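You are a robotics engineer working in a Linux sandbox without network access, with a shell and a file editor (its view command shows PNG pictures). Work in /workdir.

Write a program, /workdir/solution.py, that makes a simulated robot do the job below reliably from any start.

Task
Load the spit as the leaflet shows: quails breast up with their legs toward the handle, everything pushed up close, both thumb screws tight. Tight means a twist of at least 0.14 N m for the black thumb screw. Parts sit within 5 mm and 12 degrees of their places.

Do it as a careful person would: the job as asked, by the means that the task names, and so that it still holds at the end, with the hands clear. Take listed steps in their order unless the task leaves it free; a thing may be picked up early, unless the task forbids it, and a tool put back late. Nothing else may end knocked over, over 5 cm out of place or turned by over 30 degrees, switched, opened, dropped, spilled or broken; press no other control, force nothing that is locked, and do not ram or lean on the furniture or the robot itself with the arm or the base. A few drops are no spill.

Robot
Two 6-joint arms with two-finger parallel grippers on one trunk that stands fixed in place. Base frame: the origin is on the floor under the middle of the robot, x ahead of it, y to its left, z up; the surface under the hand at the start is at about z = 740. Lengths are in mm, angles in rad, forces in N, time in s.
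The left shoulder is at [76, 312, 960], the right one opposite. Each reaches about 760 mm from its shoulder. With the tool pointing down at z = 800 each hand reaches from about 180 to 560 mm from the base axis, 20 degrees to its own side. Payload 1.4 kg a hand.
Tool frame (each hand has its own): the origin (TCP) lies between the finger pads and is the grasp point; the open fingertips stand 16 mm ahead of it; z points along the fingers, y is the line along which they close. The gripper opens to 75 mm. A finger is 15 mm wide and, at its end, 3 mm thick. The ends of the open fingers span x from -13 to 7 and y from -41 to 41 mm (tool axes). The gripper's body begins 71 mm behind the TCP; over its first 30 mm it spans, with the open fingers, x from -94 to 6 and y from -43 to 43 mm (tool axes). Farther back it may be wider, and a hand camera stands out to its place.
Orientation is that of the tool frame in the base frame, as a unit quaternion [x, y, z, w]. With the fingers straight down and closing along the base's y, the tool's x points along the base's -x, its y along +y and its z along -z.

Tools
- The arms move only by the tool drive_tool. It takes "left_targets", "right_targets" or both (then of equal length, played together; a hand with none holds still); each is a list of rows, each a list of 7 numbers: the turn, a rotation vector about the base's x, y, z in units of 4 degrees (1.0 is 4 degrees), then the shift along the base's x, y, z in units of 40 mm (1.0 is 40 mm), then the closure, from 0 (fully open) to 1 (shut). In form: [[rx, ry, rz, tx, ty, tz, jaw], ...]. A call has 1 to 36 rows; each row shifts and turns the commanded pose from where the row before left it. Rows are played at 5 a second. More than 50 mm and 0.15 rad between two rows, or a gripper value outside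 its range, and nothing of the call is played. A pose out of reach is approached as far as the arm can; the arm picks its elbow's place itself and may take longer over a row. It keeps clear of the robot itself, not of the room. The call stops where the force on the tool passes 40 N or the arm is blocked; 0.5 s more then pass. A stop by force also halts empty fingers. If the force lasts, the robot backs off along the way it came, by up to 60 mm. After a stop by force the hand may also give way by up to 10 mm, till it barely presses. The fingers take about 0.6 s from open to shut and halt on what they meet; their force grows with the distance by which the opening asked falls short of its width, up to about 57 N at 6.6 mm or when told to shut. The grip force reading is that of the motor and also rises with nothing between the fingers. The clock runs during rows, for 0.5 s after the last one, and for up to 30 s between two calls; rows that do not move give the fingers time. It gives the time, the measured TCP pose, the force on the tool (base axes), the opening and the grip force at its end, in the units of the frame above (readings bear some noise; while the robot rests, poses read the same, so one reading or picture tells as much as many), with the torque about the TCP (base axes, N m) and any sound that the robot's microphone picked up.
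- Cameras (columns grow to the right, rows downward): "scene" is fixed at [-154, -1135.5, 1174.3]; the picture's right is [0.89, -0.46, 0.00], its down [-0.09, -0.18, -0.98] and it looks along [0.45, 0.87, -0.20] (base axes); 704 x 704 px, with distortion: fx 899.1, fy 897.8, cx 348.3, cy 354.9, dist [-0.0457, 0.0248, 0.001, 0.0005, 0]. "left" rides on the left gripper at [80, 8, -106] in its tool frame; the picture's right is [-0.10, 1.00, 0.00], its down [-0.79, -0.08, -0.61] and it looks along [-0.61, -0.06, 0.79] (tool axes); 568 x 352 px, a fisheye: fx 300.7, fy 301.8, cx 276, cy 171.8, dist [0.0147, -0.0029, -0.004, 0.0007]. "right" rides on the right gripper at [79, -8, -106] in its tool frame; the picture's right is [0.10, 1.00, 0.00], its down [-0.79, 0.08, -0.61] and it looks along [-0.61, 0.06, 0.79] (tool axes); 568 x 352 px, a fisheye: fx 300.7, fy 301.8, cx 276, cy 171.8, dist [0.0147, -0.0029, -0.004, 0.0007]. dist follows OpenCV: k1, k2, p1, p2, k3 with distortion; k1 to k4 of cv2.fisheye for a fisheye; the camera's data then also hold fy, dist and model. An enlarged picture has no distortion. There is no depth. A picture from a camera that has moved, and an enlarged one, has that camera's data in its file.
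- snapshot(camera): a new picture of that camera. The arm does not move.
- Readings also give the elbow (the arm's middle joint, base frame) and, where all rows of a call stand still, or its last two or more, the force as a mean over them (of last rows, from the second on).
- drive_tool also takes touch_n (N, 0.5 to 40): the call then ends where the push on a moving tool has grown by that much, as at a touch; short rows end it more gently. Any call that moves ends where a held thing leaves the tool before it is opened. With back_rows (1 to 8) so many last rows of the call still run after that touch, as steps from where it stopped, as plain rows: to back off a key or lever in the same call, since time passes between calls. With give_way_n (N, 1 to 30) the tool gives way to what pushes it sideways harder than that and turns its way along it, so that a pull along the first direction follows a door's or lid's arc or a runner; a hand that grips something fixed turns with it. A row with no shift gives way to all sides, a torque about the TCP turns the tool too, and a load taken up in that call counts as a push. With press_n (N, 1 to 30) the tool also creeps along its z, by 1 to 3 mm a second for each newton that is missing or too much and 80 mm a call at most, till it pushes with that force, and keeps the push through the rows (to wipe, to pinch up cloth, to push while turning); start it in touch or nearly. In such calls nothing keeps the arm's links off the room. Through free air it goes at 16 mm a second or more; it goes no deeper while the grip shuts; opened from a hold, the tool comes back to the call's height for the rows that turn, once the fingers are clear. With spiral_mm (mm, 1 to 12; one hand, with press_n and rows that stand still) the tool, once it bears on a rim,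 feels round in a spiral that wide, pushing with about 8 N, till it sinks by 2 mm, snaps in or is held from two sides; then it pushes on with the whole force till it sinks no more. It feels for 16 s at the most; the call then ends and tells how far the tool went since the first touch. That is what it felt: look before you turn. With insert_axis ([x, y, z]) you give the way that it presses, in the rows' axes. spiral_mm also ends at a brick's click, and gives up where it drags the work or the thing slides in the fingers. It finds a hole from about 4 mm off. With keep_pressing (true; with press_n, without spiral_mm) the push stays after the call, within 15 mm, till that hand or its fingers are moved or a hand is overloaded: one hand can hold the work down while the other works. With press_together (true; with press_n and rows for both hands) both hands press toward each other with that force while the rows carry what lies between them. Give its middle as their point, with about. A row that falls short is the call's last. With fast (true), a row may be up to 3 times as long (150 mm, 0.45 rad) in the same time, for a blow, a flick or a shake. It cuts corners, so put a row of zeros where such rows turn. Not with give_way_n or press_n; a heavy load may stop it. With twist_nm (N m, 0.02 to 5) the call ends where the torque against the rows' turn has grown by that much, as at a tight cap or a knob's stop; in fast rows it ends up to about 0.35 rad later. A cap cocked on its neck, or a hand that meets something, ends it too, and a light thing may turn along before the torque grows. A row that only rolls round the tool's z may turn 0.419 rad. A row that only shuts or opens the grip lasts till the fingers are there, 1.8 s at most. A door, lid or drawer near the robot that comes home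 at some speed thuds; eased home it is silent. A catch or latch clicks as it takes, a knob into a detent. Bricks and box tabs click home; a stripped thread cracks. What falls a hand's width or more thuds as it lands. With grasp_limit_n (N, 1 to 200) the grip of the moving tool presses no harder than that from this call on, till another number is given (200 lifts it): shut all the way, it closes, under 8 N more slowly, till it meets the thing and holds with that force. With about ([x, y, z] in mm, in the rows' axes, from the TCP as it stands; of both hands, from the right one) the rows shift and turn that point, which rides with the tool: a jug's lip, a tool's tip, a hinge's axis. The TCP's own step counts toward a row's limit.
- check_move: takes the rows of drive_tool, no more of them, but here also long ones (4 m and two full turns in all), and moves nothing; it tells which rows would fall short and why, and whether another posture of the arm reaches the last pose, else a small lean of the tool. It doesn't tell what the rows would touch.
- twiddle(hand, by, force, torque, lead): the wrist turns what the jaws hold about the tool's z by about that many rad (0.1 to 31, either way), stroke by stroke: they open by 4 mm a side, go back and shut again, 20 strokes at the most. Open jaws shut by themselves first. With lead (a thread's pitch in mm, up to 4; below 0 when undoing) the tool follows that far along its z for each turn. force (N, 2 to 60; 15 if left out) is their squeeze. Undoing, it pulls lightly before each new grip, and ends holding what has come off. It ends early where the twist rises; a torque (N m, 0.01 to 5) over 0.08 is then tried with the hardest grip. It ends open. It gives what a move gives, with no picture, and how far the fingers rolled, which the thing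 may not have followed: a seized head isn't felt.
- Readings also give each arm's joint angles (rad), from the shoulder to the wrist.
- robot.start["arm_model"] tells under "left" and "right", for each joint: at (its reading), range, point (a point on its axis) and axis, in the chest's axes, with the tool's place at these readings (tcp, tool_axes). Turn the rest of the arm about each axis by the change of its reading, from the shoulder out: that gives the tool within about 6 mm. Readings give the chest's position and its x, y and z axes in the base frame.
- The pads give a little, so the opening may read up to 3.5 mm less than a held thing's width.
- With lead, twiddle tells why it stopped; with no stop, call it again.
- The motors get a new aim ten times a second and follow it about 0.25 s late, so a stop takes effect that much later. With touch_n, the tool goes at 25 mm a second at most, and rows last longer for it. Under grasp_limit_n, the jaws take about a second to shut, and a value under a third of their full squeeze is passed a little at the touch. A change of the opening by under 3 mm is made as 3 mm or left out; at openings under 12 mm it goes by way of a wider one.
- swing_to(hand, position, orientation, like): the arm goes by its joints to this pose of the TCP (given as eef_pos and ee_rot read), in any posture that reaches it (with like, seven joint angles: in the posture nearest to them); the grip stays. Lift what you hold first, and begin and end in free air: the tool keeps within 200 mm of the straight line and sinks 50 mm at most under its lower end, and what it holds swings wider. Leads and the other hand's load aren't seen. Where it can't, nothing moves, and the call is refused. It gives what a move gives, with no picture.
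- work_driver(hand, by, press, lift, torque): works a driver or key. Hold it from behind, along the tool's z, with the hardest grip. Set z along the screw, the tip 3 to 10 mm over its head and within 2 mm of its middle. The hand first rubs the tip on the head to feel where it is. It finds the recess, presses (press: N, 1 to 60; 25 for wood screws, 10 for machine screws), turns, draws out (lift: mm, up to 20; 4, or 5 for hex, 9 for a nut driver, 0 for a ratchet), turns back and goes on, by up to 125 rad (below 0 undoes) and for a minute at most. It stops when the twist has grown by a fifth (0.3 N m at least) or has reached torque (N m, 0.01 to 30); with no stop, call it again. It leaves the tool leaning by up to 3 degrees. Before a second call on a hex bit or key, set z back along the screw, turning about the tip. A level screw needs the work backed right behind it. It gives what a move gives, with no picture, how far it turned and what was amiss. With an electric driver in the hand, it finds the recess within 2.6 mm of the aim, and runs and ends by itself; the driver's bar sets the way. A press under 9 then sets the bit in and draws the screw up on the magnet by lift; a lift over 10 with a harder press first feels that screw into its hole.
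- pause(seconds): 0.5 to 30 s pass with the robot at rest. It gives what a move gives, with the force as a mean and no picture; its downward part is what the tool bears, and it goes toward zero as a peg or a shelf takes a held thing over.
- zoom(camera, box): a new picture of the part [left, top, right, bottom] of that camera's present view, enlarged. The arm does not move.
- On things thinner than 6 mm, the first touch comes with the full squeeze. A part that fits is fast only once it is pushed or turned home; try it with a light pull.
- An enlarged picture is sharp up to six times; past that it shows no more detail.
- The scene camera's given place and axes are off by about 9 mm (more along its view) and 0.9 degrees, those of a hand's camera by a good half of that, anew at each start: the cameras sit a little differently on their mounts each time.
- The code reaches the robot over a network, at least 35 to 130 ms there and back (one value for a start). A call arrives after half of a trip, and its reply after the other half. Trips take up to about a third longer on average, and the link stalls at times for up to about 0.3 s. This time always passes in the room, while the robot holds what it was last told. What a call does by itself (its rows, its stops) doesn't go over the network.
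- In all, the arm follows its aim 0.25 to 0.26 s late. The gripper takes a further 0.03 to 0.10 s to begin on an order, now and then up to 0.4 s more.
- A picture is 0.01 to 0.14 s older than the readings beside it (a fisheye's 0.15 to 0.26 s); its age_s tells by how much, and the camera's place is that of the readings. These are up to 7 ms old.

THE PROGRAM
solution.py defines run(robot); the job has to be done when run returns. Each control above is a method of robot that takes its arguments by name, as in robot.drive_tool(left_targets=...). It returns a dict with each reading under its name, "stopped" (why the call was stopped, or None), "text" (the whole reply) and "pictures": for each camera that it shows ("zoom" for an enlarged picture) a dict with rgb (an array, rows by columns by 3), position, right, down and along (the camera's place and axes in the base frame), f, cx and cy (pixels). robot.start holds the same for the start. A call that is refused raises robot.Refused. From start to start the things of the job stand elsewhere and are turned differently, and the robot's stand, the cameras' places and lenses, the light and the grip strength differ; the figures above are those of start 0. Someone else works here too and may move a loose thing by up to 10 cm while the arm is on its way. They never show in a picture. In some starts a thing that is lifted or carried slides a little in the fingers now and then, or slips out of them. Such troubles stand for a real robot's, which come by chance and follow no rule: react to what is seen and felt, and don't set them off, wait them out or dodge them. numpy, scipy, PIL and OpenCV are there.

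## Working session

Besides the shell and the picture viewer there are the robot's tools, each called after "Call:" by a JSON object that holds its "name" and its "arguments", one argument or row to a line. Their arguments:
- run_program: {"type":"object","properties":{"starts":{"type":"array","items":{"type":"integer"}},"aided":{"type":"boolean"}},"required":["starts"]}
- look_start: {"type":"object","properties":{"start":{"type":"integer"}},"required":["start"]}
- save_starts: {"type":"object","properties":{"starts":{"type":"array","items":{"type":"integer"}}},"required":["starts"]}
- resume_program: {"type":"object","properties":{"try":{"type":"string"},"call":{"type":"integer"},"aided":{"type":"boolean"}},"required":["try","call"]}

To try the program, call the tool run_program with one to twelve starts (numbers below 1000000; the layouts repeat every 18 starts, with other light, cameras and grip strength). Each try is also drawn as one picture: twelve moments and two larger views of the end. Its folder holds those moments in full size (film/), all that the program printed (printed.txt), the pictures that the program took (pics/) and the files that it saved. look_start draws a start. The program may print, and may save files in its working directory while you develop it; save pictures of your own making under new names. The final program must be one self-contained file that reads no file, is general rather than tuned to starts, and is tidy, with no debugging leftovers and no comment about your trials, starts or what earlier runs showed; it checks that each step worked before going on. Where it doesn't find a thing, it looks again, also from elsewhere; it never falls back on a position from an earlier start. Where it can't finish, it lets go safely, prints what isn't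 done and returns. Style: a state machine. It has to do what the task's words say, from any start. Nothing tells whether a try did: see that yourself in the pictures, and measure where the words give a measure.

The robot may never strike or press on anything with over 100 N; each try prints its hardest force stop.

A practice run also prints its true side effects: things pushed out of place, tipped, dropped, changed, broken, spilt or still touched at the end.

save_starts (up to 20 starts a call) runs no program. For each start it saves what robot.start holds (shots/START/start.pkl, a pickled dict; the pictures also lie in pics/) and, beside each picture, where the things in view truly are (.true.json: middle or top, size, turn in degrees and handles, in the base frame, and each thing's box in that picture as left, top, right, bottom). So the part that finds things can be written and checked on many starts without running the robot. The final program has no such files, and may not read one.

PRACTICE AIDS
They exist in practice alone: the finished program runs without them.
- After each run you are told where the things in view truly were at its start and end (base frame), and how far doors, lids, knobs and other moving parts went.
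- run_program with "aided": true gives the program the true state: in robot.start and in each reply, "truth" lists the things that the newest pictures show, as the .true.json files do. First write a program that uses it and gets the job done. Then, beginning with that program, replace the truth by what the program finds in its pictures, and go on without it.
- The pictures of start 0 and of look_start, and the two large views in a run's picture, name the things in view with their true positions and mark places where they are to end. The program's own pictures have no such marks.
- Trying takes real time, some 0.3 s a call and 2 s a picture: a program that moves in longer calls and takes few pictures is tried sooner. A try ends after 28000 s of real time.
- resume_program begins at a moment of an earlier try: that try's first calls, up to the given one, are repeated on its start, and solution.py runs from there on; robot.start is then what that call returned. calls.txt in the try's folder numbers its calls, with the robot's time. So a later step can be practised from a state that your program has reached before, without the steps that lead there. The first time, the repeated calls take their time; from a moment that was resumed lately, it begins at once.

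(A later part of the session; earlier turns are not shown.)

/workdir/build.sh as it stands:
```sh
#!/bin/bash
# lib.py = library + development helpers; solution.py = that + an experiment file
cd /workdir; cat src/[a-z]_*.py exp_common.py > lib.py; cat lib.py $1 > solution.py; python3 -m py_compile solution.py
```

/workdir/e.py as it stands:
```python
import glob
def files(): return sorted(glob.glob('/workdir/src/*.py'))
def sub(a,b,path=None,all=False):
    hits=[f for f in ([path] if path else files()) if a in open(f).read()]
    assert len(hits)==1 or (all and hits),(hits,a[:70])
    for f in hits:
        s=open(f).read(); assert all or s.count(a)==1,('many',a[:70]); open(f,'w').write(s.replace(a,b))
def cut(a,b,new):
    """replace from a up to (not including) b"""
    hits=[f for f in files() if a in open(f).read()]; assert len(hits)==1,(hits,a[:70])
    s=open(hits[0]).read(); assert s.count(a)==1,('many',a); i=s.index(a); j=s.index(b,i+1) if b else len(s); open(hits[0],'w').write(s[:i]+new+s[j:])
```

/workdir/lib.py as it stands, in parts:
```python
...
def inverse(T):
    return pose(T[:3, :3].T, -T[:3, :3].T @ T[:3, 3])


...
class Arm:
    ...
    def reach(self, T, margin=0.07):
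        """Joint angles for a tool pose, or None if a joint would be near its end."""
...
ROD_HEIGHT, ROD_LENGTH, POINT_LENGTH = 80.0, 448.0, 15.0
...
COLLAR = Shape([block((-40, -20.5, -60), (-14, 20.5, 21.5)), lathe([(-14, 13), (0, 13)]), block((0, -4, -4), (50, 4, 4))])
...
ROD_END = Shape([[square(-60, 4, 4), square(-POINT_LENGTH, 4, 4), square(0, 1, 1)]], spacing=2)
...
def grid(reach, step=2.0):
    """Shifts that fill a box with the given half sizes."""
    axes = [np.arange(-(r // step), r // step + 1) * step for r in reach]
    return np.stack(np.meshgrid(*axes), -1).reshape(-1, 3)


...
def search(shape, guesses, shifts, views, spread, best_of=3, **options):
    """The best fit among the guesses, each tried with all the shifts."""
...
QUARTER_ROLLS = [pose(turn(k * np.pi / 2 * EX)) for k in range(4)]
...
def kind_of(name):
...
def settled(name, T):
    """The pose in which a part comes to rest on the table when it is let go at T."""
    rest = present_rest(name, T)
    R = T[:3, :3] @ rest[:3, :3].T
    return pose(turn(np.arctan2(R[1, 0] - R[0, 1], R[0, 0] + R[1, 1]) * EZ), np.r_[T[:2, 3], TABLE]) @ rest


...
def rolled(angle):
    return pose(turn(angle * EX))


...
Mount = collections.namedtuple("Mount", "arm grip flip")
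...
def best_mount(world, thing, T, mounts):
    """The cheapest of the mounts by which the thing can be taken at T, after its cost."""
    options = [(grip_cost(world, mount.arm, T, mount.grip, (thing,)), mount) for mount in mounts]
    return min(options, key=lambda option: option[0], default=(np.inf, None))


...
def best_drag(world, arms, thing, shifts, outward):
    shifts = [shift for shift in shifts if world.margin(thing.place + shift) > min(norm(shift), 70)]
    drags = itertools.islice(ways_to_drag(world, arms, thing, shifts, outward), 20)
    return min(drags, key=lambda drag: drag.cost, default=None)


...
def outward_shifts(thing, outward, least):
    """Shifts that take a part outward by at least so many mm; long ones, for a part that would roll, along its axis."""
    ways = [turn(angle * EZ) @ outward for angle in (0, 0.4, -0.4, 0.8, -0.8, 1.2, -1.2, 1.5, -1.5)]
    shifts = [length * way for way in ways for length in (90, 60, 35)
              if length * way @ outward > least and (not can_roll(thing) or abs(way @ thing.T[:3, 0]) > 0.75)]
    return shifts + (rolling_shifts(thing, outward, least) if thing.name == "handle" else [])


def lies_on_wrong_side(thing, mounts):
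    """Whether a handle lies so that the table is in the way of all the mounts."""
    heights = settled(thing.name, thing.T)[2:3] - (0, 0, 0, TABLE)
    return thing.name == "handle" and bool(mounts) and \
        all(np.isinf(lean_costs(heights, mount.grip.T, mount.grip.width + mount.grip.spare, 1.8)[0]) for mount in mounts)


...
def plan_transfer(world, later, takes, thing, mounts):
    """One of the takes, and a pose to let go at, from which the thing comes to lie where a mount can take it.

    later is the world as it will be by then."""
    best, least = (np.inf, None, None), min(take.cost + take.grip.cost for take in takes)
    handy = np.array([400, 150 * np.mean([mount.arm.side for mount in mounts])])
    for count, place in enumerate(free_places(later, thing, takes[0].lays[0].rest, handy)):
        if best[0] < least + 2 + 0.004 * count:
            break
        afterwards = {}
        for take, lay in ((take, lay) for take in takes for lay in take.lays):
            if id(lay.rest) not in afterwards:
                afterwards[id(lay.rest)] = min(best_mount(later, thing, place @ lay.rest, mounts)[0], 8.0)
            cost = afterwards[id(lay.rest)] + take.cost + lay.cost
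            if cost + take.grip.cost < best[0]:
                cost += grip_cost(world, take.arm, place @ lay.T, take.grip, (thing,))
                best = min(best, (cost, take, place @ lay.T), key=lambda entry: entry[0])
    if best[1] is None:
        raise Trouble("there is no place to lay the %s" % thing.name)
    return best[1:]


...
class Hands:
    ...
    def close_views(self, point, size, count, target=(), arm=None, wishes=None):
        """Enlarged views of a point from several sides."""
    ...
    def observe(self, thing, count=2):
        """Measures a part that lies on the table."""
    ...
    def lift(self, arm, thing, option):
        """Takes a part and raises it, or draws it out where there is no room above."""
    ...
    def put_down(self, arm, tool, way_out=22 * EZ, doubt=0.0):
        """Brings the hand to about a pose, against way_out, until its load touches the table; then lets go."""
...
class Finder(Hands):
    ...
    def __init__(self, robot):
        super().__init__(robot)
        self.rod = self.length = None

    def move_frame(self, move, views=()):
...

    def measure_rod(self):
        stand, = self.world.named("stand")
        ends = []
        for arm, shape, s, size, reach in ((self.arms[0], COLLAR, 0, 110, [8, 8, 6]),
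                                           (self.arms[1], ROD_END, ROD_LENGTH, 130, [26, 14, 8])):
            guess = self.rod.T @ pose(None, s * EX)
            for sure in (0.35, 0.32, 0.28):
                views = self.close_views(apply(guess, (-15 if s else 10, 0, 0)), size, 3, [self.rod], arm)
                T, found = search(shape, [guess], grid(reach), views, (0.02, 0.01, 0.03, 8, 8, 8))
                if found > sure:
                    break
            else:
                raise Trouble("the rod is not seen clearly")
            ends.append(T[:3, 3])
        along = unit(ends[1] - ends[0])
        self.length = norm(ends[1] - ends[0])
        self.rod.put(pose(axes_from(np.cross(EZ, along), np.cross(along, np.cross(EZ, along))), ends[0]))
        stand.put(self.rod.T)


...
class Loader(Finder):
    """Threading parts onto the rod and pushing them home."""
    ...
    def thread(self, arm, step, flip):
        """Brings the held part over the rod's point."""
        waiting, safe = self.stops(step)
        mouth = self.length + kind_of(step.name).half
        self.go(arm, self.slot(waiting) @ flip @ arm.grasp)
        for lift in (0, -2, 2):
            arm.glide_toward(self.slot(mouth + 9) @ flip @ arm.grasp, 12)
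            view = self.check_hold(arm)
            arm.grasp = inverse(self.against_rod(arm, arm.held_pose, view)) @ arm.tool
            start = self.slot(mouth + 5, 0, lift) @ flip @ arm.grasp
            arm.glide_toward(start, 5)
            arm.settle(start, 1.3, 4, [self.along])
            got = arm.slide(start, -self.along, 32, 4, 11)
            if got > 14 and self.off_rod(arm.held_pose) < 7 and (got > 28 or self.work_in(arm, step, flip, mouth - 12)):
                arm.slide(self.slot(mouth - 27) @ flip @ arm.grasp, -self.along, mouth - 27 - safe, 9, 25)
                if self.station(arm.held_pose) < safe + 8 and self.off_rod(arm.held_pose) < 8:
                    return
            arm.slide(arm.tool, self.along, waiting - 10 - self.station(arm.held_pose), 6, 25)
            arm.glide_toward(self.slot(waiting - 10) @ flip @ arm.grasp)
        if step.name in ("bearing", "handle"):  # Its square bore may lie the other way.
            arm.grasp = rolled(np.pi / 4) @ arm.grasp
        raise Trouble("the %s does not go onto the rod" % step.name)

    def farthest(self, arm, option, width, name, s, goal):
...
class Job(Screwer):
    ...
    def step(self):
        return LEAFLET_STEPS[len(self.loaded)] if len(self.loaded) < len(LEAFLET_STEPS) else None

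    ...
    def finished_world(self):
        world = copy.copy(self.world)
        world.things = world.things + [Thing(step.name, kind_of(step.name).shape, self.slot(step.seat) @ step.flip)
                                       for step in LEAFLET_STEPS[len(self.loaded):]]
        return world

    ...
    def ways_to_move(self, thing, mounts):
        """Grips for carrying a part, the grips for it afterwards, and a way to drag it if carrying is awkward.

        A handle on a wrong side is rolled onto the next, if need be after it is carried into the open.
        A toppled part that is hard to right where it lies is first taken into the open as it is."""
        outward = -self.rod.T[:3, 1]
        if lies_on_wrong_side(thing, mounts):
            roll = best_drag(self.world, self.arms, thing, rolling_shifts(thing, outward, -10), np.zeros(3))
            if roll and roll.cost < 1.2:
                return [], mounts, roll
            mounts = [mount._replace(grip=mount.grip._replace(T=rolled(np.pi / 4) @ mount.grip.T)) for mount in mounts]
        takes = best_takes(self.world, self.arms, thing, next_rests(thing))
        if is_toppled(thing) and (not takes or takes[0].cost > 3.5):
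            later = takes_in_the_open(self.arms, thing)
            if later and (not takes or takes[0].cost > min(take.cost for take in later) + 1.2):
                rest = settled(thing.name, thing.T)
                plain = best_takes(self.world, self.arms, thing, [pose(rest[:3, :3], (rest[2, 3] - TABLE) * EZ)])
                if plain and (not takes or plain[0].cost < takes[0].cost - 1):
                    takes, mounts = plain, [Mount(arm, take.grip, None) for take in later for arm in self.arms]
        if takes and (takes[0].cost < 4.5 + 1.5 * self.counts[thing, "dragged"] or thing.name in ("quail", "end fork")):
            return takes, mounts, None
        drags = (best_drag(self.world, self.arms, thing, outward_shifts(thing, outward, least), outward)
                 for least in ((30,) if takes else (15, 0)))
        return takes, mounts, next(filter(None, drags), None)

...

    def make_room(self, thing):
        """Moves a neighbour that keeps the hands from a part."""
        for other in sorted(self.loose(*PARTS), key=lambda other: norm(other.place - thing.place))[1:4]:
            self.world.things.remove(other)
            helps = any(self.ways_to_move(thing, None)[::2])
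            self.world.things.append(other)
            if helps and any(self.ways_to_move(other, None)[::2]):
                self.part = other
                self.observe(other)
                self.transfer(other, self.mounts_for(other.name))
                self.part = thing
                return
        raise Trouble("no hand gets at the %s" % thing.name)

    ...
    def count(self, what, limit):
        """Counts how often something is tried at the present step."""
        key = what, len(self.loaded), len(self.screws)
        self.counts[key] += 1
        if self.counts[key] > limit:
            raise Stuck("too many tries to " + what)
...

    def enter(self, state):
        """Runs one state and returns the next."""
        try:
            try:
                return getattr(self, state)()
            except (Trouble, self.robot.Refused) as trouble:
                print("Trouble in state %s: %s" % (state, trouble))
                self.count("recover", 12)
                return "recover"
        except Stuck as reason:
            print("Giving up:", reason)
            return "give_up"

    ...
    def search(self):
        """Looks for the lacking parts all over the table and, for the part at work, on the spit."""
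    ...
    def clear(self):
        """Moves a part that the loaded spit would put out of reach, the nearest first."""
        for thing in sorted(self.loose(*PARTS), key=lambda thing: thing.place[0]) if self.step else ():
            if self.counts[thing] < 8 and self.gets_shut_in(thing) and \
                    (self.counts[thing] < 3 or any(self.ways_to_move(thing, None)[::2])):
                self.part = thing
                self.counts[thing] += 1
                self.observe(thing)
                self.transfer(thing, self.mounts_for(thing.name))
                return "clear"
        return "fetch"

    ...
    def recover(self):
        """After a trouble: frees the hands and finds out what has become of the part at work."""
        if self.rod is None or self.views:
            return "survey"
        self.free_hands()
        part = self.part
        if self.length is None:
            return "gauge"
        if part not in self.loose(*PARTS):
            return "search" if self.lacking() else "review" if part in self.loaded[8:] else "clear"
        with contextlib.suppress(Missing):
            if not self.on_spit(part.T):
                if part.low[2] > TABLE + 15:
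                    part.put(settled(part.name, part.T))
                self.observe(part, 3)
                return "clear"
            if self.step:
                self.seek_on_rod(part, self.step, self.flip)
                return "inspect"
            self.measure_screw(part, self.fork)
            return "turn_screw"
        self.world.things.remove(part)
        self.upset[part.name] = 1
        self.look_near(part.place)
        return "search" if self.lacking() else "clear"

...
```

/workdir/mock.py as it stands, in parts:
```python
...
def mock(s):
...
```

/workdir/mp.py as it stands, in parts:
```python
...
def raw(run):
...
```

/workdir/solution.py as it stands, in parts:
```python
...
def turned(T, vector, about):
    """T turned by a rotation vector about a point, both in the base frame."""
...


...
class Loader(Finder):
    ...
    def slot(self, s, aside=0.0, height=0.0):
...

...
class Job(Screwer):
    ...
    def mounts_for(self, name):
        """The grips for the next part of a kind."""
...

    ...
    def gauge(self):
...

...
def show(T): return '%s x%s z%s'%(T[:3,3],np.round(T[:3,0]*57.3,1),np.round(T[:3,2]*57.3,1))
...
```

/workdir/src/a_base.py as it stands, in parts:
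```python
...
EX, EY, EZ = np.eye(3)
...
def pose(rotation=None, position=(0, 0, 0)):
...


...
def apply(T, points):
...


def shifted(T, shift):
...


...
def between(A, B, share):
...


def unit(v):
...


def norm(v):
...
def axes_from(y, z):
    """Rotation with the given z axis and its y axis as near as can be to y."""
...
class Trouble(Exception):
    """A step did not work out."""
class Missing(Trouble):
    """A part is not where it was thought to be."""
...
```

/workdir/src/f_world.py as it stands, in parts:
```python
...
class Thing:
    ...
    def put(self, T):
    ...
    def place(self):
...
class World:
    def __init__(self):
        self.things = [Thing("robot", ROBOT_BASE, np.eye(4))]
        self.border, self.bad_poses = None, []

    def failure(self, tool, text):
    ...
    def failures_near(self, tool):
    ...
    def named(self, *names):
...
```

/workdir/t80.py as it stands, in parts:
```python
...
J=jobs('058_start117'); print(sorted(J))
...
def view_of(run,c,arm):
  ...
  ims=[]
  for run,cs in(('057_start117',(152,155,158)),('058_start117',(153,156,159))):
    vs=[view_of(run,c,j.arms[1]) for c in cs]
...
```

```bash
cd /workdir && cat > ed33.py <<'E'
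from e import *
cut('''    def measure_rod(self):''',None,'''    def measure_rod_end(self, arm, shape, s, reach, sures):
        """Where the collar or the point is. The rod's long edges pass for one another, so many fits are tried."""
        guess = self.rod.T @ pose(None, s * EX)
        guesses = [shifted(guess, shift) for shift in grid([reach[0], 0, reach[2]], 8)]
        for sure in sures:
            views = self.close_views(apply(guess, (-15 if s else 10, 0, 0)), 130 if s else 110, 3, [self.rod], arm)
            T, found = search(shape, guesses, grid([4, reach[1], 4]), views, (0.02, 0.01, 0.03, 8, 8, 8), 8)
            if found > sure:
                return T[:3, 3]
        raise Trouble("the rod is not seen clearly")

    def measure_rod(self):
        """Measures the rod from the collar to the point; after the first time, only the point."""
        (left, right), (stand,) = self.arms, self.world.named("stand")
        collar = self.rod.place if self.length else self.measure_rod_end(left, COLLAR, 0, (8, 8, 8), (0.35, 0.32, 0.28))
        point = self.measure_rod_end(right, ROD_END, ROD_LENGTH, (24, 14, 16), (0.62, 0.55, 0.4))
        along = unit(point - collar)
        self.length, self.gauged = norm(point - collar), True
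        self.rod.put(pose(axes_from(np.cross(EZ, along), np.cross(along, np.cross(EZ, along))), collar))
        stand.put(self.rod.T)
''')
sub('''        self.rod = self.length = None
''','''        self.rod, self.length, self.gauged = None, None, False
''')
sub('''            arm.grasp = rolled(np.pi / 4) @ arm.grasp
        raise Trouble("the %s does not go onto the rod" % step.name)''','''            arm.grasp = rolled(np.pi / 4) @ arm.grasp
        self.gauged = False
        raise Trouble("the %s does not go onto the rod" % step.name)''')
sub('''                self.observe(part, 3)
                return "clear"
''','''                self.observe(part, 3)
                return "clear" if self.gauged else "gauge"
''')
# transfers
sub('''        self.border, self.bad_poses = None, []
''','''        self.border, self.bad_poses, self.laid_at = None, [], collections.defaultdict(list)
''')
sub('''    later is the world as it will be by then."""''','''    later is the world as it will be by then. Places where the thing was laid before have not done, and are shunned."""''')
sub('''        afterwards = {}
''','''        afterwards, again = {}, sum(norm(place[:2, 3] - old[:2]) < 25 for old in world.laid_at[thing])
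''')
sub('''            cost = afterwards[id(lay.rest)] + take.cost + lay.cost
''','''            cost = afterwards[id(lay.rest)] + take.cost + lay.cost + again
''')
cut('''        if takes and (takes[0].cost < 4.5 + 1.5 * self.counts[thing, "dragged"]''','''    def make_room''','''        boldness = self.counts[thing, "dragged"] - 2 * self.counts[thing, "missed"] * (thing.name == "double fork")
        if takes and (takes[0].cost < 4.5 + 1.5 * boldness or thing.name in ("quail", "end fork")):
            return takes, mounts, None
        drags = [best_drag(self.world, self.arms, thing, outward_shifts(thing, outward, least), outward)
                 for least in ((30,) if takes and boldness >= 0 else (15, 0))]
        return takes, mounts, min(filter(None, drags), key=lambda drag: self.world.failures_near(drag.tool), default=None)

    def transfer(self, thing, mounts):
        """Lays a part where, and how, it can be taken for the spit, or at least drags it nearer; then looks at it.

        A handle for which no place will do as it lies is taken to lie on a wrong side."""
        takes, next_grips, drag = self.ways_to_move(thing, mounts)
        if drag:
            before = thing.T
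            self.counts[thing, "dragged"] += 1
            self.drag(drag.arm, thing, drag.tool, drag.shift)
            self.observe_at(thing, [thing.T, before, between(before, thing.T, 0.5)])
            if norm(thing.place - before[:3, 3]) < 5:
                self.world.bad_poses.append(drag.tool)
        elif takes:
            later = self.finished_world()
            take, T = plan_transfer(self.world, later, takes, thing, next_grips)
            if thing.name == "handle" and next_grips is mounts and \\
                    np.isinf(best_mount(later, thing, settled(thing.name, T), mounts)[0]):
                return self.transfer(thing, [mount for mount in mounts if lies_on_wrong_side(thing, [mount])])
            try:
                self.lift(take.arm, thing, take.grip)
            except Trouble:
                self.counts[thing, "missed"] += 1
                raise
            self.put_down(take.arm, T @ take.arm.grasp)
            self.world.laid_at[thing].append(thing.place)
            self.observe_at(thing, [thing.T])
        else:
            self.make_room(thing)

    def observe_at(self, thing, poses):
        for T in poses:
            thing.put(T)
            with contextlib.suppress(Missing):
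                return self.observe(thing)
        raise Missing("the %s is not where it was put" % thing.name)

''')
E
python ed33.py && ./build.sh exp9.py && python lint.py; sed -n 1,30p src/f_world.py; grep -n "class Trouble" -A12 src/a_base.py
```

```text
unused globals []
unknown attrs ['CORNER', 'SIZE', 'STEP']
unused attrs ['__doc__', 'advance', 'back_off', 'change_hands', 'close_up', 'fetch', 'find_parts', 'gauge', 'give_up', 'inspect', 'recover', 'review', 'set_screw', 'shoot', 'turn_screw']
bad call take 1012
long lines []

# ---------------------------------------------------------------------------
# The room as far as it is known, and moves that keep clear of it
# ---------------------------------------------------------------------------
class Thing:
    def __init__(self, name, shape, T):
        self.name, self.shape = name, shape
        self.put(T)

    def put(self, T):
        self.T = T
        corners = apply(T, self.shape.corners)
        self.low, self.high = corners.min(0), corners.max(0)

    @property
    def place(self):
        return self.T[:3, 3]

    def hides(self, points, eye, grow=-0.3):
        into = inverse(self.T)
        return self.shape.hides(apply(into, points), apply(into, eye), grow)

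    def gap(self, other, enough):
        if (self.low > other.high + enough).any() or (other.low > self.high + enough).any():
            return enough
        T = inverse(self.T) @ other.T
        return min(self.shape.clearance(apply(T, other.shape.hull), enough),
                   other.shape.clearance(apply(inverse(T), self.shape.hull), enough))


86:class Trouble(Exception):
87-    """A step did not work out."""
88-
89-
90-class Missing(Trouble):
91-    """A part is not where it was thought to be."""
92-
93-
94-class Stuck(Exception):
95-    """There is no point in trying on."""
96-
97-
98-# ---------------------------------------------------------------------------
```

```bash
cd /workdir && cat > ed34.py <<'E'
from e import *
sub('''        self.rod, self.length, self.gauged = None, None, False
''','''        self.rod, self.length, self.point_in_doubt = None, None, False
''')
sub('''        (left, right), (stand,) = self.arms, self.world.named("stand")
''','''        (left, right), (stand,) = self.arms, self.world.named("stand")
        self.point_in_doubt = False
''')
sub('''        self.length, self.gauged = norm(point - collar), True
''','''        self.length = norm(point - collar)
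''')
sub('''        self.gauged = False
''','''        self.point_in_doubt = True
''')
sub('''return "clear" if self.gauged else "gauge"''','''return "gauge" if self.point_in_doubt else "clear"''')
sub('''            if thing.name == "handle" and next_grips is mounts and \\''','''            if thing.name == "handle" and mounts and next_grips is mounts and \\''')
sub('self.counts[thing] < 8 and','self.counts[thing] < 10 and')
sub('self.count("recover", 12)','self.count("recover", 14)')
E
python ed34.py && ./build.sh exp9.py && python lint.py; nproc; cat > t87.py <<'E'
from mock import *
import mock as M
rm=Loader.rod_mounts
def rm2(j,step):
    ms=rm(j,step)
    if step.name=='handle':
        print('   handle mounts',collections.Counter(m.arm.name for m in ms))
        ms=[m for m in ms if m.arm.name=='right']
        o=[o for o in kind_of('handle').mounts if abs(o.T[1,2])>.99][0]
        class Far:
            side=1; name='left'; reach=staticmethod(lambda *a:None)
        ms+=[Mount(Far,o._replace(T=inverse(f)@o.T),f) for f in QUARTER_ROLLS]
    return ms
Loader.rod_mounts=rm2
mock(13)
E
(timeout 400 python t87.py > m0.txt 2>&1 & timeout 400 python mock.py 9 12 > m1.txt 2>&1 & timeout 400 python mock.py 13 2 17 > m2.txt 2>&1 & wait); grep -hv "spike\|watch\|swing" m0.txt m1.txt m2.txt
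```

```text
unused globals []
unknown attrs ['CORNER', 'SIZE', 'STEP']
unused attrs ['__doc__', 'advance', 'back_off', 'change_hands', 'close_up', 'fetch', 'find_parts', 'gauge', 'give_up', 'inspect', 'recover', 'review', 'set_screw', 'shoot', 'turn_screw']
bad call take 1012
long lines []
2
== layout 13 [590. 340. 820.]
   DRAG
   transfer double fork [625. 145.] -> [565. 145.] clear 10s
   lift cost 2.9 double fork left transfer
   transfer double fork [565. 145.] -> [540.  10.] clear 5s
   transfer bearing [421. 322.] -> [400. 150.] fetch 6s
   transfer end fork [552.6 464.5] -> [400. 150.] fetch 4s
   transfer double fork [471. 243.] -> [540.  10.] fetch 4s
   transfer end fork [434.4 510.8] -> [400. 150.] fetch 4s
   handle mounts Counter({'right': 28, 'left': 8})
   DRAG
   transfer handle [ 428.9 -375. ] -> [ 425.1 -385.3] transfer 2s
   transfer handle [ 428.9 -375. ] -> [ 425.1 -385.3] fetch 6s
   end None 9 2 changes 5 calls 686 rows 6076 pics 136 cpu 92 routes 160 6s
== layout 9 [540. 140. 820.]
   lift cost 5.6 double fork left transfer
   transfer double fork [583.  13.] -> [ 365. -130.] clear 8s
   transfer end fork [ 494.8 -168.5] -> [ 400. -130.] fetch 3s
   transfer handle [ 625.9 -556. ] -> [ 400. -130.] fetch 1s
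   transfer screw [415.5 244.7] -> [400.  45.] fetch 1s
   transfer screw [492.9 203. ] -> [365. -95.] fetch 1s
   end None 9 2 changes 2 calls 603 rows 5470 pics 123 cpu 98 routes 143 4s
== layout 12 [640. 340. 820.]
   transfer double fork [609.   7.] -> [575.  45.] clear 2s
   transfer end fork [500.9 514. ] -> [435. 185.] fetch 2s
   lift cost 3.5 quail right fetch
   transfer double fork [519. 404.] -> [575.  80.] fetch 2s
   transfer quail [455. -22.] -> [ 540. -410.] fetch 1s
   transfer end fork [525.8 295.9] -> [575.  10.] fetch 1s
   transfer screw [440.2 494.9] -> [435. 150.] fetch 1s
   transfer screw [458.5 102.2] -> [435. 115.] fetch 1s
   end None 9 2 changes 5 calls 728 rows 6007 pics 134 cpu 39 routes 159 3s
== layout 13 [590. 340. 820.]
   DRAG
   transfer double fork [625. 145.] -> [565. 145.] clear 10s
   lift cost 2.9 double fork left transfer
   transfer double fork [565. 145.] -> [540.  10.] clear 5s
   transfer bearing [421. 322.] -> [400. 150.] fetch 6s
   transfer end fork [552.6 464.5] -> [400. 150.] fetch 4s
   transfer double fork [471. 243.] -> [540.  10.] fetch 4s
   transfer end fork [434.4 510.8] -> [400. 150.] fetch 4s
   transfer handle [ 428.9 -375. ] -> [435. 185.] fetch 3s
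   end None 9 2 changes 5 calls 696 rows 6240 pics 136 cpu 90 routes 163 6s
== layout 2 [590. 290. 820.]
   transfer bearing [452. 380.] -> [400.  80.] fetch 1s
   transfer double fork [542. 157.] -> [505. -95.] fetch 2s
   transfer end fork [689.7 433.8] -> [ 505. -165.] fetch 2s
   DRAG
   transfer handle [ 591.9 -299. ] -> [ 580.9 -300.1] fetch 1s
   transfer screw [481.5 230.5] -> [400.  80.] fetch 1s
   end None 9 2 changes 5 calls 660 rows 5815 pics 126 cpu 40 routes 146 3s
== layout 17 [590. 190. 820.]
   DRAG
   transfer end fork [606.2  -3.1] -> [516.2  -3.1] clear 4s
   DRAG
   transfer handle [ 633.9 -146. ] -> [ 624.9 -225.3] clear 11s
   DRAG
   transfer handle [ 624.9 -225.3] -> [ 614.1 -227.4] clear 3s
   DRAG
   transfer handle [ 614.1 -227.4] -> [ 599.1 -200.5] clear 5s
   DRAG
   transfer handle [ 599.1 -200.5] -> [ 588.3 -202.6] clear 2s
   lift cost 3.1 handle right transfer
   transfer handle [ 588.3 -202.6] -> [400. -60.] clear 1s
   lift cost 3.5 double fork left transfer
   transfer double fork [673.  79.] -> [505.  80.] clear 5s
   transfer bearing [509. 253.] -> [505. -60.] fetch 1s
   transfer end fork [575.  322.8] -> [505. -60.] fetch 2s
   transfer screw [417.4 366. ] -> [400. -60.] fetch 1s
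   end None 9 2 changes 3 calls 705 rows 6574 pics 150 cpu 56 routes 182 5s
```

```bash
cd /workdir && cat > t88.py <<'E'
from t80 import *
J0=j140; J0.point_in_doubt=False
def cv(point,size,count,target,arm):
    print(' views',arm.name,point,size); return [view_of('057_start117',c,arm) for c in ((142,145,148) if arm.side>0 else (152,155,158))]
J0.close_views=cv
print(J0.length); J0.measure_rod(); print(show(J0.rod.T),J0.length)
J0.rod.put(turned(J0.rod.T,np.array([.027,0,.015]),J0.rod.place)); print('spoilt',J0.slot(448)[:3,3]); J0.point_in_doubt=True
print(J0.gauge(),show(J0.rod.T),J0.length,J0.point_in_doubt)
j,_=J[190]; j.world.laid_at=collections.defaultdict(list); t=min(j.world.named('double fork'),key=lambda t:norm(t.place[:2]-(578,10)))
j.counts[t,'missed']=1
for k in range(3):
    takes,_,d=j.ways_to_move(t,j.mounts_for(t.name)); print([round(float(x.cost),1) for x in takes],d and (d.cost,show(d.tool),d.shift))
    if d: j.world.bad_poses.append(d.tool); j.counts[t,'dragged']+=1
E
timeout 200 python t88.py | tail -n +4; cat src/[a-z]_*.py > solution.py; python -c "import solution"; cp -r src old/src_059; wc solution.py; grep -n -i "open(\|pickle\|truth\|log(" solution.py | head
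```

```text
None
 views left [536.8 130.9 819.3] 110
 views right [ 537.7 -292.1  817.3] 130
[536.1 141.9 819.5] x[ -0.1 -57.3   0.3] z[ 0.   0.3 57.3] 446.23793083050674
spoilt [ 542.4 -305.9  810. ]
 views right [ 542.2 -291.   810.3] 130
clear [536.1 141.9 819.5] x[ -0.1 -57.3   0.3] z[ 0.   0.3 57.3] 446.16182322351403 False
[5.3, 5.7] (np.float64(-0.39246130477213415), '[565.2   5.7 770. ] x[ 11.6 -56.   -3.7] z[ 53.4  12.2 -17. ]', array([-41.8,  43. ,  -0. ]))
[5.3, 5.7] (np.float64(0.4359713495735339), '[559.4   6.5 770.8] x[-0.  57.3 -0. ] z[ 53.2   0.  -21.3]', array([-21.7, -55.9,  -0. ]))
[5.3, 5.7] (np.float64(1.6075386952278659), '[565.2   5.7 770. ] x[ 11.6 -56.   -3.7] z[ 53.4  12.2 -17. ]', array([-41.8,  43. ,  -0. ]))
  3113  20375 165296 solution.py
202:        smooth = cv2.GaussianBlur(np.log(self.rgb.astype(np.float32) + 25), (0, 0), blur)
1372:    return np.log(colours + 25.0) @ np.array([[1 / 3, 1, 0], [1 / 3, -1, 1], [1 / 3, 0, -1]])
1437:        redness = np.log(sample(view.rgb, pixels) + 25.0) @ [1, 0, -1]
1628:def takes_in_the_open(arms, thing):
2771:            later = takes_in_the_open(self.arms, thing)
3099:    def lower_and_open(self):
```

Call:
{"name": "run_program", "arguments": {
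  "starts": [134,135,136,137,138,139,140,141,142,143]
}}

```text
start 134: the program ran to its end; ended at 3433 s after 1909 calls; force stops 0; side effects: none; picture: runs/059_start134/film.png
truly, at the start (base frame, mm): brass spit bearing middle [452.0, 221.0, 755.0], turned -68.0 degrees; end fork middle [330.0, 175.0, 756.0], turned -19.0 degrees; raw quail middle [350.0, -38.0, 771.0], turned -81.0 degrees; double fork middle [463.0, 439.0, 751.0], turned -178.0 degrees; raw quail middle [359.0, -164.0, 771.0], turned -90.0 degrees; double fork middle [534.0, 233.0, 751.0], turned -103.0 degrees; raw quail middle [369.0, -289.0, 771.0], turned -82.0 degrees; end fork middle [464.0, 106.0, 756.0], turned -149.0 degrees; wooden spit handle middle [518.0, -45.0, 753.0], turned 45.0 degrees; black thumb screw middle [392.0, 358.0, 753.0], turned -89.0 degrees; black thumb screw middle [425.0, 310.0, 753.0], turned 173.0 degrees; steel quail tray middle [359.0, -163.0, 747.0], turned -85.0 degrees; thumb screw holder middle [340.0, 415.0, 749.0], turned -90.0 degrees
truly, at the end (base frame, mm): brass spit bearing middle [540.0, 328.0, 819.0], turned 90.0 degrees; end fork middle [539.0, 287.0, 824.0], turned -93.0 degrees; raw quail middle [541.0, 30.0, 824.0], turned -89.0 degrees; double fork middle [540.0, 84.0, 819.0], turned 90.0 degrees; raw quail middle [539.0, 246.0, 824.0], turned -90.0 degrees; double fork middle [540.0, 192.0, 819.0], turned -90.0 degrees; raw quail middle [540.0, 138.0, 824.0], turned -90.0 degrees; end fork middle [541.0, -11.0, 824.0], turned 87.0 degrees; wooden spit handle middle [540.0, -91.0, 819.0], turned -90.0 degrees; black thumb screw middle [540.0, -29.0, 852.0], turned 129.0 degrees; black thumb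 screw middle [540.0, 304.0, 852.0], turned 81.0 degrees; thumb screw holder middle [340.0, 415.0, 749.0], turned -90.0 degrees
Trouble in state clear: the handle has slipped out of the left hand
Trouble in state clear: the left arm does not reach where it has to go
Trouble in state fetch: the bearing has slipped out of the left hand
Trouble in state fetch: the double fork has slipped out of the left hand
Trouble in state fetch: the screw has slipped out of the left hand

start 135: the program ran to its end; ended at 2626 s after 1458 calls; force stops 0; side effects: none; picture: runs/059_start135/film.png
truly, at the start (base frame, mm): brass spit bearing middle [363.0, 66.0, 755.0], turned 87.0 degrees; end fork middle [503.0, -184.0, 756.0], turned -62.0 degrees; raw quail middle [363.0, -244.0, 771.0], turned -87.0 degrees; double fork middle [493.0, 97.0, 751.0], turned -68.0 degrees; raw quail middle [360.0, -370.0, 771.0], turned -96.0 degrees; double fork middle [583.0, 13.0, 751.0], turned -133.0 degrees; raw quail middle [358.0, -496.0, 771.0], turned -88.0 degrees; end fork middle [415.0, -23.0, 756.0], turned -160.0 degrees; wooden spit handle middle [626.0, -556.0, 753.0], turned 158.0 degrees; black thumb screw middle [427.0, 239.0, 749.0], turned -107.0 degrees; black thumb screw middle [499.0, 191.0, 762.0], turned -64.0 degrees; steel quail tray middle [361.0, -369.0, 747.0], turned -91.0 degrees; thumb screw holder middle [340.0, 215.0, 749.0], turned -90.0 degrees
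truly, at the end (base frame, mm): brass spit bearing middle [541.0, 128.0, 819.0], turned 90.0 degrees; end fork middle [539.0, 86.0, 824.0], turned -93.0 degrees; raw quail middle [541.0, -170.0, 824.0], turned -90.0 degrees; double fork middle [540.0, -116.0, 819.0], turned 90.0 degrees; raw quail middle [541.0, -62.0, 824.0], turned -90.0 degrees; double fork middle [539.0, -8.0, 819.0], turned 90.0 degrees; raw quail middle [539.0, 46.0, 824.0], turned -90.0 degrees; end fork middle [541.0, -211.0, 824.0], turned 86.0 degrees; wooden spit handle middle [540.0, -291.0, 819.0], turned -90.0 degrees; black thumb screw middle [540.0, -229.0, 852.0], turned 106.0 degrees; black thumb screw middle [540.0, 104.0, 852.0], turned 157.0 degrees; steel quail tray middle [361.0, -369.0, 747.0], turned -91.0 degrees; thumb screw holder middle [340.0, 215.0, 749.0], turned -90.0 degrees

start 136: the program ran to its end; ended at 3113 s after 1801 calls; force stops 0; side effects: none; picture: runs/059_start136/film.png
truly, at the start (base frame, mm): brass spit bearing middle [330.0, 211.0, 755.0], turned 144.0 degrees; end fork middle [598.0, 135.0, 756.0], turned -168.0 degrees; raw quail middle [384.0, -134.0, 771.0], turned -88.0 degrees; double fork middle [636.0, 327.0, 751.0], turned -69.0 degrees; raw quail middle [380.0, -260.0, 771.0], turned -97.0 degrees; double fork middle [592.0, -192.0, 751.0], turned -60.0 degrees; raw quail middle [376.0, -386.0, 771.0], turned -89.0 degrees; end fork middle [437.0, 176.0, 756.0], turned 129.0 degrees; wooden spit handle middle [476.0, 68.0, 753.0], turned 89.0 degrees; black thumb screw middle [580.0, 213.0, 753.0], turned 116.0 degrees; black thumb screw middle [368.0, 100.0, 749.0], turned -112.0 degrees; thumb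 screw holder middle [340.0, 315.0, 749.0], turned -90.0 degrees; steel quail tray middle [380.0, -259.0, 747.0], turned -92.0 degrees
truly, at the end (base frame, mm): brass spit bearing middle [540.0, 228.0, 819.0], turned 89.0 degrees; end fork middle [541.0, -111.0, 824.0], turned 87.0 degrees; raw quail middle [541.0, -70.0, 824.0], turned -89.0 degrees; double fork middle [541.0, -16.0, 819.0], turned -90.0 degrees; raw quail middle [542.0, 38.0, 824.0], turned -90.0 degrees; double fork middle [540.0, 92.0, 819.0], turned -90.0 degrees; raw quail middle [539.0, 146.0, 824.0], turned -90.0 degrees; end fork middle [539.0, 187.0, 824.0], turned -93.0 degrees; wooden spit handle middle [539.0, -191.0, 819.0], turned -91.0 degrees; black thumb screw middle [540.0, 204.0, 852.0], turned -47.0 degrees; black thumb screw middle [540.0, -129.0, 852.0], turned -134.0 degrees; thumb screw holder middle [340.0, 315.0, 749.0], turned -90.0 degrees; steel quail tray middle [380.0, -259.0, 747.0], turned -92.0 degrees
Trouble in state fetch: the fingers do not get round the screw
Trouble in state fetch: the screw is not where it was put

start 137: the program ran to its end; ended at 3175 s after 1763 calls; force stops 0; side effects: none; picture: runs/059_start137/film.png
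truly, at the start (base frame, mm): brass spit bearing middle [441.0, 413.0, 755.0], turned -8.0 degrees; end fork middle [434.0, 40.0, 756.0], turned -154.0 degrees; raw quail middle [383.0, -126.0, 771.0], turned -83.0 degrees; double fork middle [631.0, 108.0, 751.0], turned -79.0 degrees; raw quail middle [388.0, -252.0, 771.0], turned -92.0 degrees; double fork middle [552.0, 243.0, 751.0], turned -135.0 degrees; raw quail middle [395.0, -378.0, 771.0], turned -84.0 degrees; end fork middle [617.0, 490.0, 756.0], turned -10.0 degrees; wooden spit handle middle [499.0, -347.0, 753.0], turned 94.0 degrees; black thumb screw middle [408.0, 179.0, 749.0], turned 35.0 degrees; black thumb screw middle [338.0, 79.0, 753.0], turned 39.0 degrees; thumb screw holder middle [340.0, 365.0, 749.0], turned -90.0 degrees; steel quail tray middle [389.0, -251.0, 747.0], turned -87.0 degrees
truly, at the end (base frame, mm): brass spit bearing middle [540.0, 278.0, 819.0], turned -90.0 degrees; end fork middle [539.0, 237.0, 824.0], turned -93.0 degrees; raw quail middle [540.0, 88.0, 824.0], turned -90.0 degrees; double fork middle [541.0, 34.0, 819.0], turned -90.0 degrees; raw quail middle [541.0, -20.0, 824.0], turned -89.0 degrees; double fork middle [539.0, 142.0, 819.0], turned 90.0 degrees; raw quail middle [539.0, 196.0, 824.0], turned -91.0 degrees; end fork middle [541.0, -61.0, 824.0], turned 87.0 degrees; wooden spit handle middle [540.0, -143.0, 819.0], turned -91.0 degrees; black thumb screw middle [540.0, 254.0, 852.0], turned -172.0 degrees; black thumb screw middle [540.0, -79.0, 852.0], turned -162.0 degrees; thumb screw holder middle [340.0, 365.0, 749.0], turned -90.0 degrees; steel quail tray middle [389.0, -251.0, 747.0], turned -87.0 degrees

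start 138: the program ran to its end; ended at 3362 s after 1909 calls; force stops 0; side effects: none; picture: runs/059_start138/film.png
truly, at the start (base frame, mm): brass spit bearing middle [506.0, 151.0, 755.0], turned 102.0 degrees; end fork middle [508.0, 498.0, 756.0], turned -66.0 degrees; raw quail middle [455.0, -22.0, 771.0], turned -88.0 degrees; double fork middle [519.0, 404.0, 751.0], turned 70.0 degrees; raw quail middle [450.0, -148.0, 771.0], turned -97.0 degrees; double fork middle [609.0, 7.0, 751.0], turned 75.0 degrees; raw quail middle [447.0, -274.0, 771.0], turned -89.0 degrees; end fork middle [513.0, 284.0, 756.0], turned -137.0 degrees; wooden spit handle middle [599.0, -263.0, 753.0], turned -115.0 degrees; black thumb screw middle [430.0, 486.0, 753.0], turned -51.0 degrees; black thumb screw middle [470.0, 108.0, 749.0], turned -64.0 degrees; thumb screw holder middle [440.0, 415.0, 749.0], turned -90.0 degrees; steel quail tray middle [451.0, -147.0, 747.0], turned -92.0 degrees
truly, at the end (base frame, mm): brass spit bearing middle [640.0, 328.0, 819.0], turned 90.0 degrees; end fork middle [641.0, -11.0, 824.0], turned 87.0 degrees; raw quail middle [641.0, 30.0, 824.0], turned -90.0 degrees; double fork middle [640.0, 84.0, 819.0], turned 90.0 degrees; raw quail middle [640.0, 138.0, 824.0], turned -90.0 degrees; double fork middle [640.0, 192.0, 819.0], turned 90.0 degrees; raw quail middle [639.0, 246.0, 824.0], turned -90.0 degrees; end fork middle [639.0, 287.0, 824.0], turned -92.0 degrees; wooden spit handle middle [640.0, -91.0, 819.0], turned -89.0 degrees; black thumb screw middle [640.0, -28.0, 852.0], turned 158.0 degrees; black thumb screw middle [640.0, 304.0, 852.0], turned 77.0 degrees; thumb screw holder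 middle [440.0, 415.0, 749.0], turned -90.0 degrees

start 139: the program ran to its end; ended at 3548 s after 1945 calls; force stops 0; side effects: none; picture: runs/059_start139/film.png
truly, at the start (base frame, mm): brass spit bearing middle [421.0, 322.0, 755.0], turned 66.0 degrees; end fork middle [570.0, 466.0, 756.0], turned 5.0 degrees; raw quail middle [449.0, 18.0, 771.0], turned -85.0 degrees; double fork middle [471.0, 243.0, 751.0], turned -90.0 degrees; raw quail middle [450.0, -108.0, 771.0], turned -94.0 degrees; double fork middle [625.0, 145.0, 751.0], turned 59.0 degrees; raw quail middle [452.0, -234.0, 771.0], turned -86.0 degrees; end fork middle [417.0, 509.0, 756.0], turned -174.0 degrees; wooden spit handle middle [428.0, -375.0, 753.0], turned -20.0 degrees; black thumb screw middle [322.0, 503.0, 753.0], turned -58.0 degrees; black thumb screw middle [384.0, 213.0, 753.0], turned 180.0 degrees; thumb screw holder middle [390.0, 415.0, 749.0], turned -90.0 degrees; steel quail tray middle [450.0, -107.0, 747.0], turned -89.0 degrees
truly, at the end (base frame, mm): brass spit bearing middle [591.0, 328.0, 819.0], turned -90.0 degrees; end fork middle [589.0, 287.0, 824.0], turned -93.0 degrees; raw quail middle [589.0, 246.0, 824.0], turned -90.0 degrees; double fork middle [590.0, 84.0, 819.0], turned -88.0 degrees; raw quail middle [592.0, 30.0, 824.0], turned -89.0 degrees; double fork middle [590.0, 192.0, 819.0], turned 89.0 degrees; raw quail middle [587.0, 138.0, 824.0], turned -91.0 degrees; end fork middle [590.0, -11.0, 824.0], turned 90.0 degrees; wooden spit handle middle [590.0, -90.0, 819.0], turned -90.0 degrees; black thumb screw middle [590.0, -28.0, 852.0], turned 134.0 degrees; black thumb screw middle [590.0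, 304.0, 852.0], turned -138.0 degrees; thumb screw holder middle [390.0, 415.0, 749.0], turned -90.0 degrees
Trouble in state fetch: the end fork is not where it was
Trouble in state mount: the quail does not sit in the fingers as it should

start 140: the program ran to its end; ended at 3146 s after 1771 calls; force stops 0; side effects: none; picture: runs/059_start140/film.png
truly, at the start (base frame, mm): brass spit bearing middle [490.0, 141.0, 755.0], turned 12.0 degrees; end fork middle [505.0, 480.0, 756.0], turned 143.0 degrees; raw quail middle [418.0, -193.0, 771.0], turned -68.0 degrees; double fork middle [400.0, 87.0, 751.0], turned -53.0 degrees; raw quail middle [455.0, -313.0, 771.0], turned -77.0 degrees; double fork middle [635.0, 104.0, 751.0], turned -159.0 degrees; raw quail middle [494.0, -433.0, 771.0], turned -69.0 degrees; end fork middle [623.0, 27.0, 756.0], turned 118.0 degrees; wooden spit handle middle [696.0, -381.0, 753.0], turned 57.0 degrees; black thumb screw middle [384.0, 417.0, 753.0], turned -171.0 degrees; black thumb screw middle [498.0, 193.0, 753.0], turned 154.0 degrees; thumb screw holder middle [390.0, 315.0, 749.0], turned -90.0 degrees; steel quail tray middle [455.0, -312.0, 747.0], turned -72.0 degrees
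truly, at the end (base frame, mm): brass spit bearing middle [590.0, 228.0, 819.0], turned -90.0 degrees; end fork middle [591.0, -111.0, 824.0], turned 87.0 degrees; raw quail middle [590.0, 38.0, 824.0], turned -90.0 degrees; double fork middle [590.0, -16.0, 819.0], turned -90.0 degrees; raw quail middle [589.0, 146.0, 824.0], turned -90.0 degrees; double fork middle [589.0, 92.0, 819.0], turned 90.0 degrees; raw quail middle [592.0, -70.0, 824.0], turned -90.0 degrees; end fork middle [589.0, 186.0, 824.0], turned -93.0 degrees; wooden spit handle middle [590.0, -192.0, 819.0], turned -90.0 degrees; black thumb screw middle [590.0, 204.0, 852.0], turned -6.0 degrees; black thumb screw middle [590.0, -129.0, 852.0], turned 136.0 degrees; thumb screw holder middle [390.0, 315.0, 749.0], turned -90.0 degrees; steel quail tray middle [455.0, -312.0, 747.0], turned -72.0 degrees
Trouble in state fetch: the screw is not where it was

start 141: the program ran to its end; ended at 2635 s after 1403 calls; force stops 0; side effects: none; picture: runs/059_start141/film.png
truly, at the start (base frame, mm): brass spit bearing middle [277.0, 310.0, 755.0], turned -146.0 degrees; end fork middle [563.0, 69.0, 756.0], turned -96.0 degrees; raw quail middle [298.0, -24.0, 771.0], turned -87.0 degrees; double fork middle [390.0, 478.0, 751.0], turned -6.0 degrees; raw quail middle [294.0, -150.0, 771.0], turned -96.0 degrees; double fork middle [383.0, 268.0, 751.0], turned -175.0 degrees; raw quail middle [292.0, -276.0, 771.0], turned -88.0 degrees; end fork middle [464.0, 106.0, 756.0], turned -34.0 degrees; wooden spit handle middle [481.0, -213.0, 753.0], turned -20.0 degrees; black thumb screw middle [321.0, 362.0, 753.0], turned -6.0 degrees; black thumb screw middle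 [580.0, 185.0, 753.0], turned -88.0 degrees; steel quail tray middle [295.0, -149.0, 747.0], turned -91.0 degrees; thumb screw holder middle [290.0, 415.0, 749.0], turned -90.0 degrees
truly, at the end (base frame, mm): brass spit bearing middle [491.0, 328.0, 819.0], turned -90.0 degrees; end fork middle [491.0, -12.0, 824.0], turned 86.0 degrees; raw quail middle [487.0, 138.0, 824.0], turned -91.0 degrees; double fork middle [490.0, 84.0, 819.0], turned -88.0 degrees; raw quail middle [491.0, 29.0, 824.0], turned -90.0 degrees; double fork middle [489.0, 192.0, 819.0], turned 89.0 degrees; raw quail middle [489.0, 246.0, 824.0], turned -90.0 degrees; end fork middle [489.0, 286.0, 824.0], turned -94.0 degrees; wooden spit handle middle [490.0, -91.0, 819.0], turned -90.0 degrees; black thumb screw middle [490.0, -29.0, 852.0], turned 28.0 degrees; black thumb screw middle [490.0, 304.0, 852.0], turned 97.0 degrees; thumb screw holder middle [290.0, 415.0, 749.0], turned -90.0 degrees
Trouble in state fetch: the bearing has slipped out of the left hand
Trouble in state fetch: the handle is not where it was

start 142: the program ran to its end; ended at 3025 s after 1613 calls; force stops 0; side effects: none; picture: runs/059_start142/film.png
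truly, at the start (base frame, mm): brass spit bearing middle [425.0, 405.0, 755.0], turned 41.0 degrees; end fork middle [335.0, 478.0, 756.0], turned 148.0 degrees; raw quail middle [461.0, -32.0, 771.0], turned -86.0 degrees; double fork middle [581.0, 174.0, 751.0], turned 112.0 degrees; raw quail middle [460.0, -158.0, 771.0], turned -95.0 degrees; double fork middle [585.0, -15.0, 751.0], turned 107.0 degrees; raw quail middle [460.0, -284.0, 771.0], turned -87.0 degrees; end fork middle [470.0, 462.0, 756.0], turned 164.0 degrees; wooden spit handle middle [553.0, -439.0, 753.0], turned 81.0 degrees; black thumb screw middle [516.0, 394.0, 762.0], turned 68.0 degrees; black thumb screw middle [419.0, 152.0, 753.0], turned 85.0 degrees; thumb screw holder middle [340.0, 365.0, 749.0], turned -90.0 degrees
truly, at the end (base frame, mm): brass spit bearing middle [540.0, 278.0, 819.0], turned 89.0 degrees; end fork middle [541.0, -63.0, 824.0], turned 87.0 degrees; raw quail middle [541.0, -20.0, 824.0], turned -90.0 degrees; double fork middle [540.0, 142.0, 819.0], turned 90.0 degrees; raw quail middle [540.0, 88.0, 824.0], turned -90.0 degrees; double fork middle [541.0, 34.0, 819.0], turned 90.0 degrees; raw quail middle [539.0, 196.0, 824.0], turned -90.0 degrees; end fork middle [539.0, 237.0, 824.0], turned -93.0 degrees; wooden spit handle middle [539.0, -143.0, 819.0], turned -91.0 degrees; black thumb screw middle [540.0, -80.0, 852.0], turned 99.0 degrees; black thumb screw middle [540.0, 254.0, 852.0], turned 79.0 degrees; thumb screw holder middle [340.0, 365.0, 749.0], turned -90.0 degrees

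start 143: the program ran to its end; ended at 3770 s after 2115 calls; force stops 0; side effects: none; picture: runs/059_start143/film.png
truly, at the start (base frame, mm): brass spit bearing middle [509.0, 253.0, 755.0], turned -152.0 degrees; end fork middle [592.0, 327.0, 756.0], turned 14.0 degrees; raw quail middle [426.0, -194.0, 771.0], turned -80.0 degrees; double fork middle [673.0, 79.0, 751.0], turned 180.0 degrees; raw quail middle [438.0, -319.0, 771.0], turned -89.0 degrees; double fork middle [428.0, 58.0, 751.0], turned 31.0 degrees; raw quail middle [452.0, -444.0, 771.0], turned -81.0 degrees; end fork middle [619.0, -15.0, 756.0], turned -43.0 degrees; wooden spit handle middle [634.0, -146.0, 753.0], turned 101.0 degrees; black thumb screw middle [421.0, 379.0, 753.0], turned 164.0 degrees; black thumb screw middle [404.0, 270.0, 769.0], turned 130.0 degrees; steel quail tray middle [438.0, -318.0, 747.0], turned -84.0 degrees; thumb screw holder middle [407.0, 242.0, 749.0], turned -83.0 degrees
truly, at the end (base frame, mm): brass spit bearing middle [591.0, 178.0, 819.0], turned -90.0 degrees; end fork middle [591.0, -161.0, 824.0], turned 87.0 degrees; raw quail middle [591.0, -12.0, 824.0], turned -90.0 degrees; double fork middle [589.0, 42.0, 819.0], turned 90.0 degrees; raw quail middle [589.0, 96.0, 824.0], turned -90.0 degrees; double fork middle [590.0, -66.0, 819.0], turned -90.0 degrees; raw quail middle [592.0, -120.0, 824.0], turned -90.0 degrees; end fork middle [589.0, 137.0, 824.0], turned -93.0 degrees; wooden spit handle middle [590.0, -242.0, 819.0], turned -90.0 degrees; black thumb screw middle [590.0, -178.0, 852.0], turned 169.0 degrees; black thumb screw middle [590.0, 154.0, 852.0], turned 139.0 degrees; steel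 quail tray middle [438.0, -318.0, 747.0], turned -84.0 degrees; thumb screw holder middle [409.0, 244.0, 749.0], turned -85.0 degrees
Trouble in state clear: the end fork is not where it was
Trouble in state fetch: the bearing has slipped out of the left hand
Trouble in state advance: a straight move leaves the reach of the right arm
```

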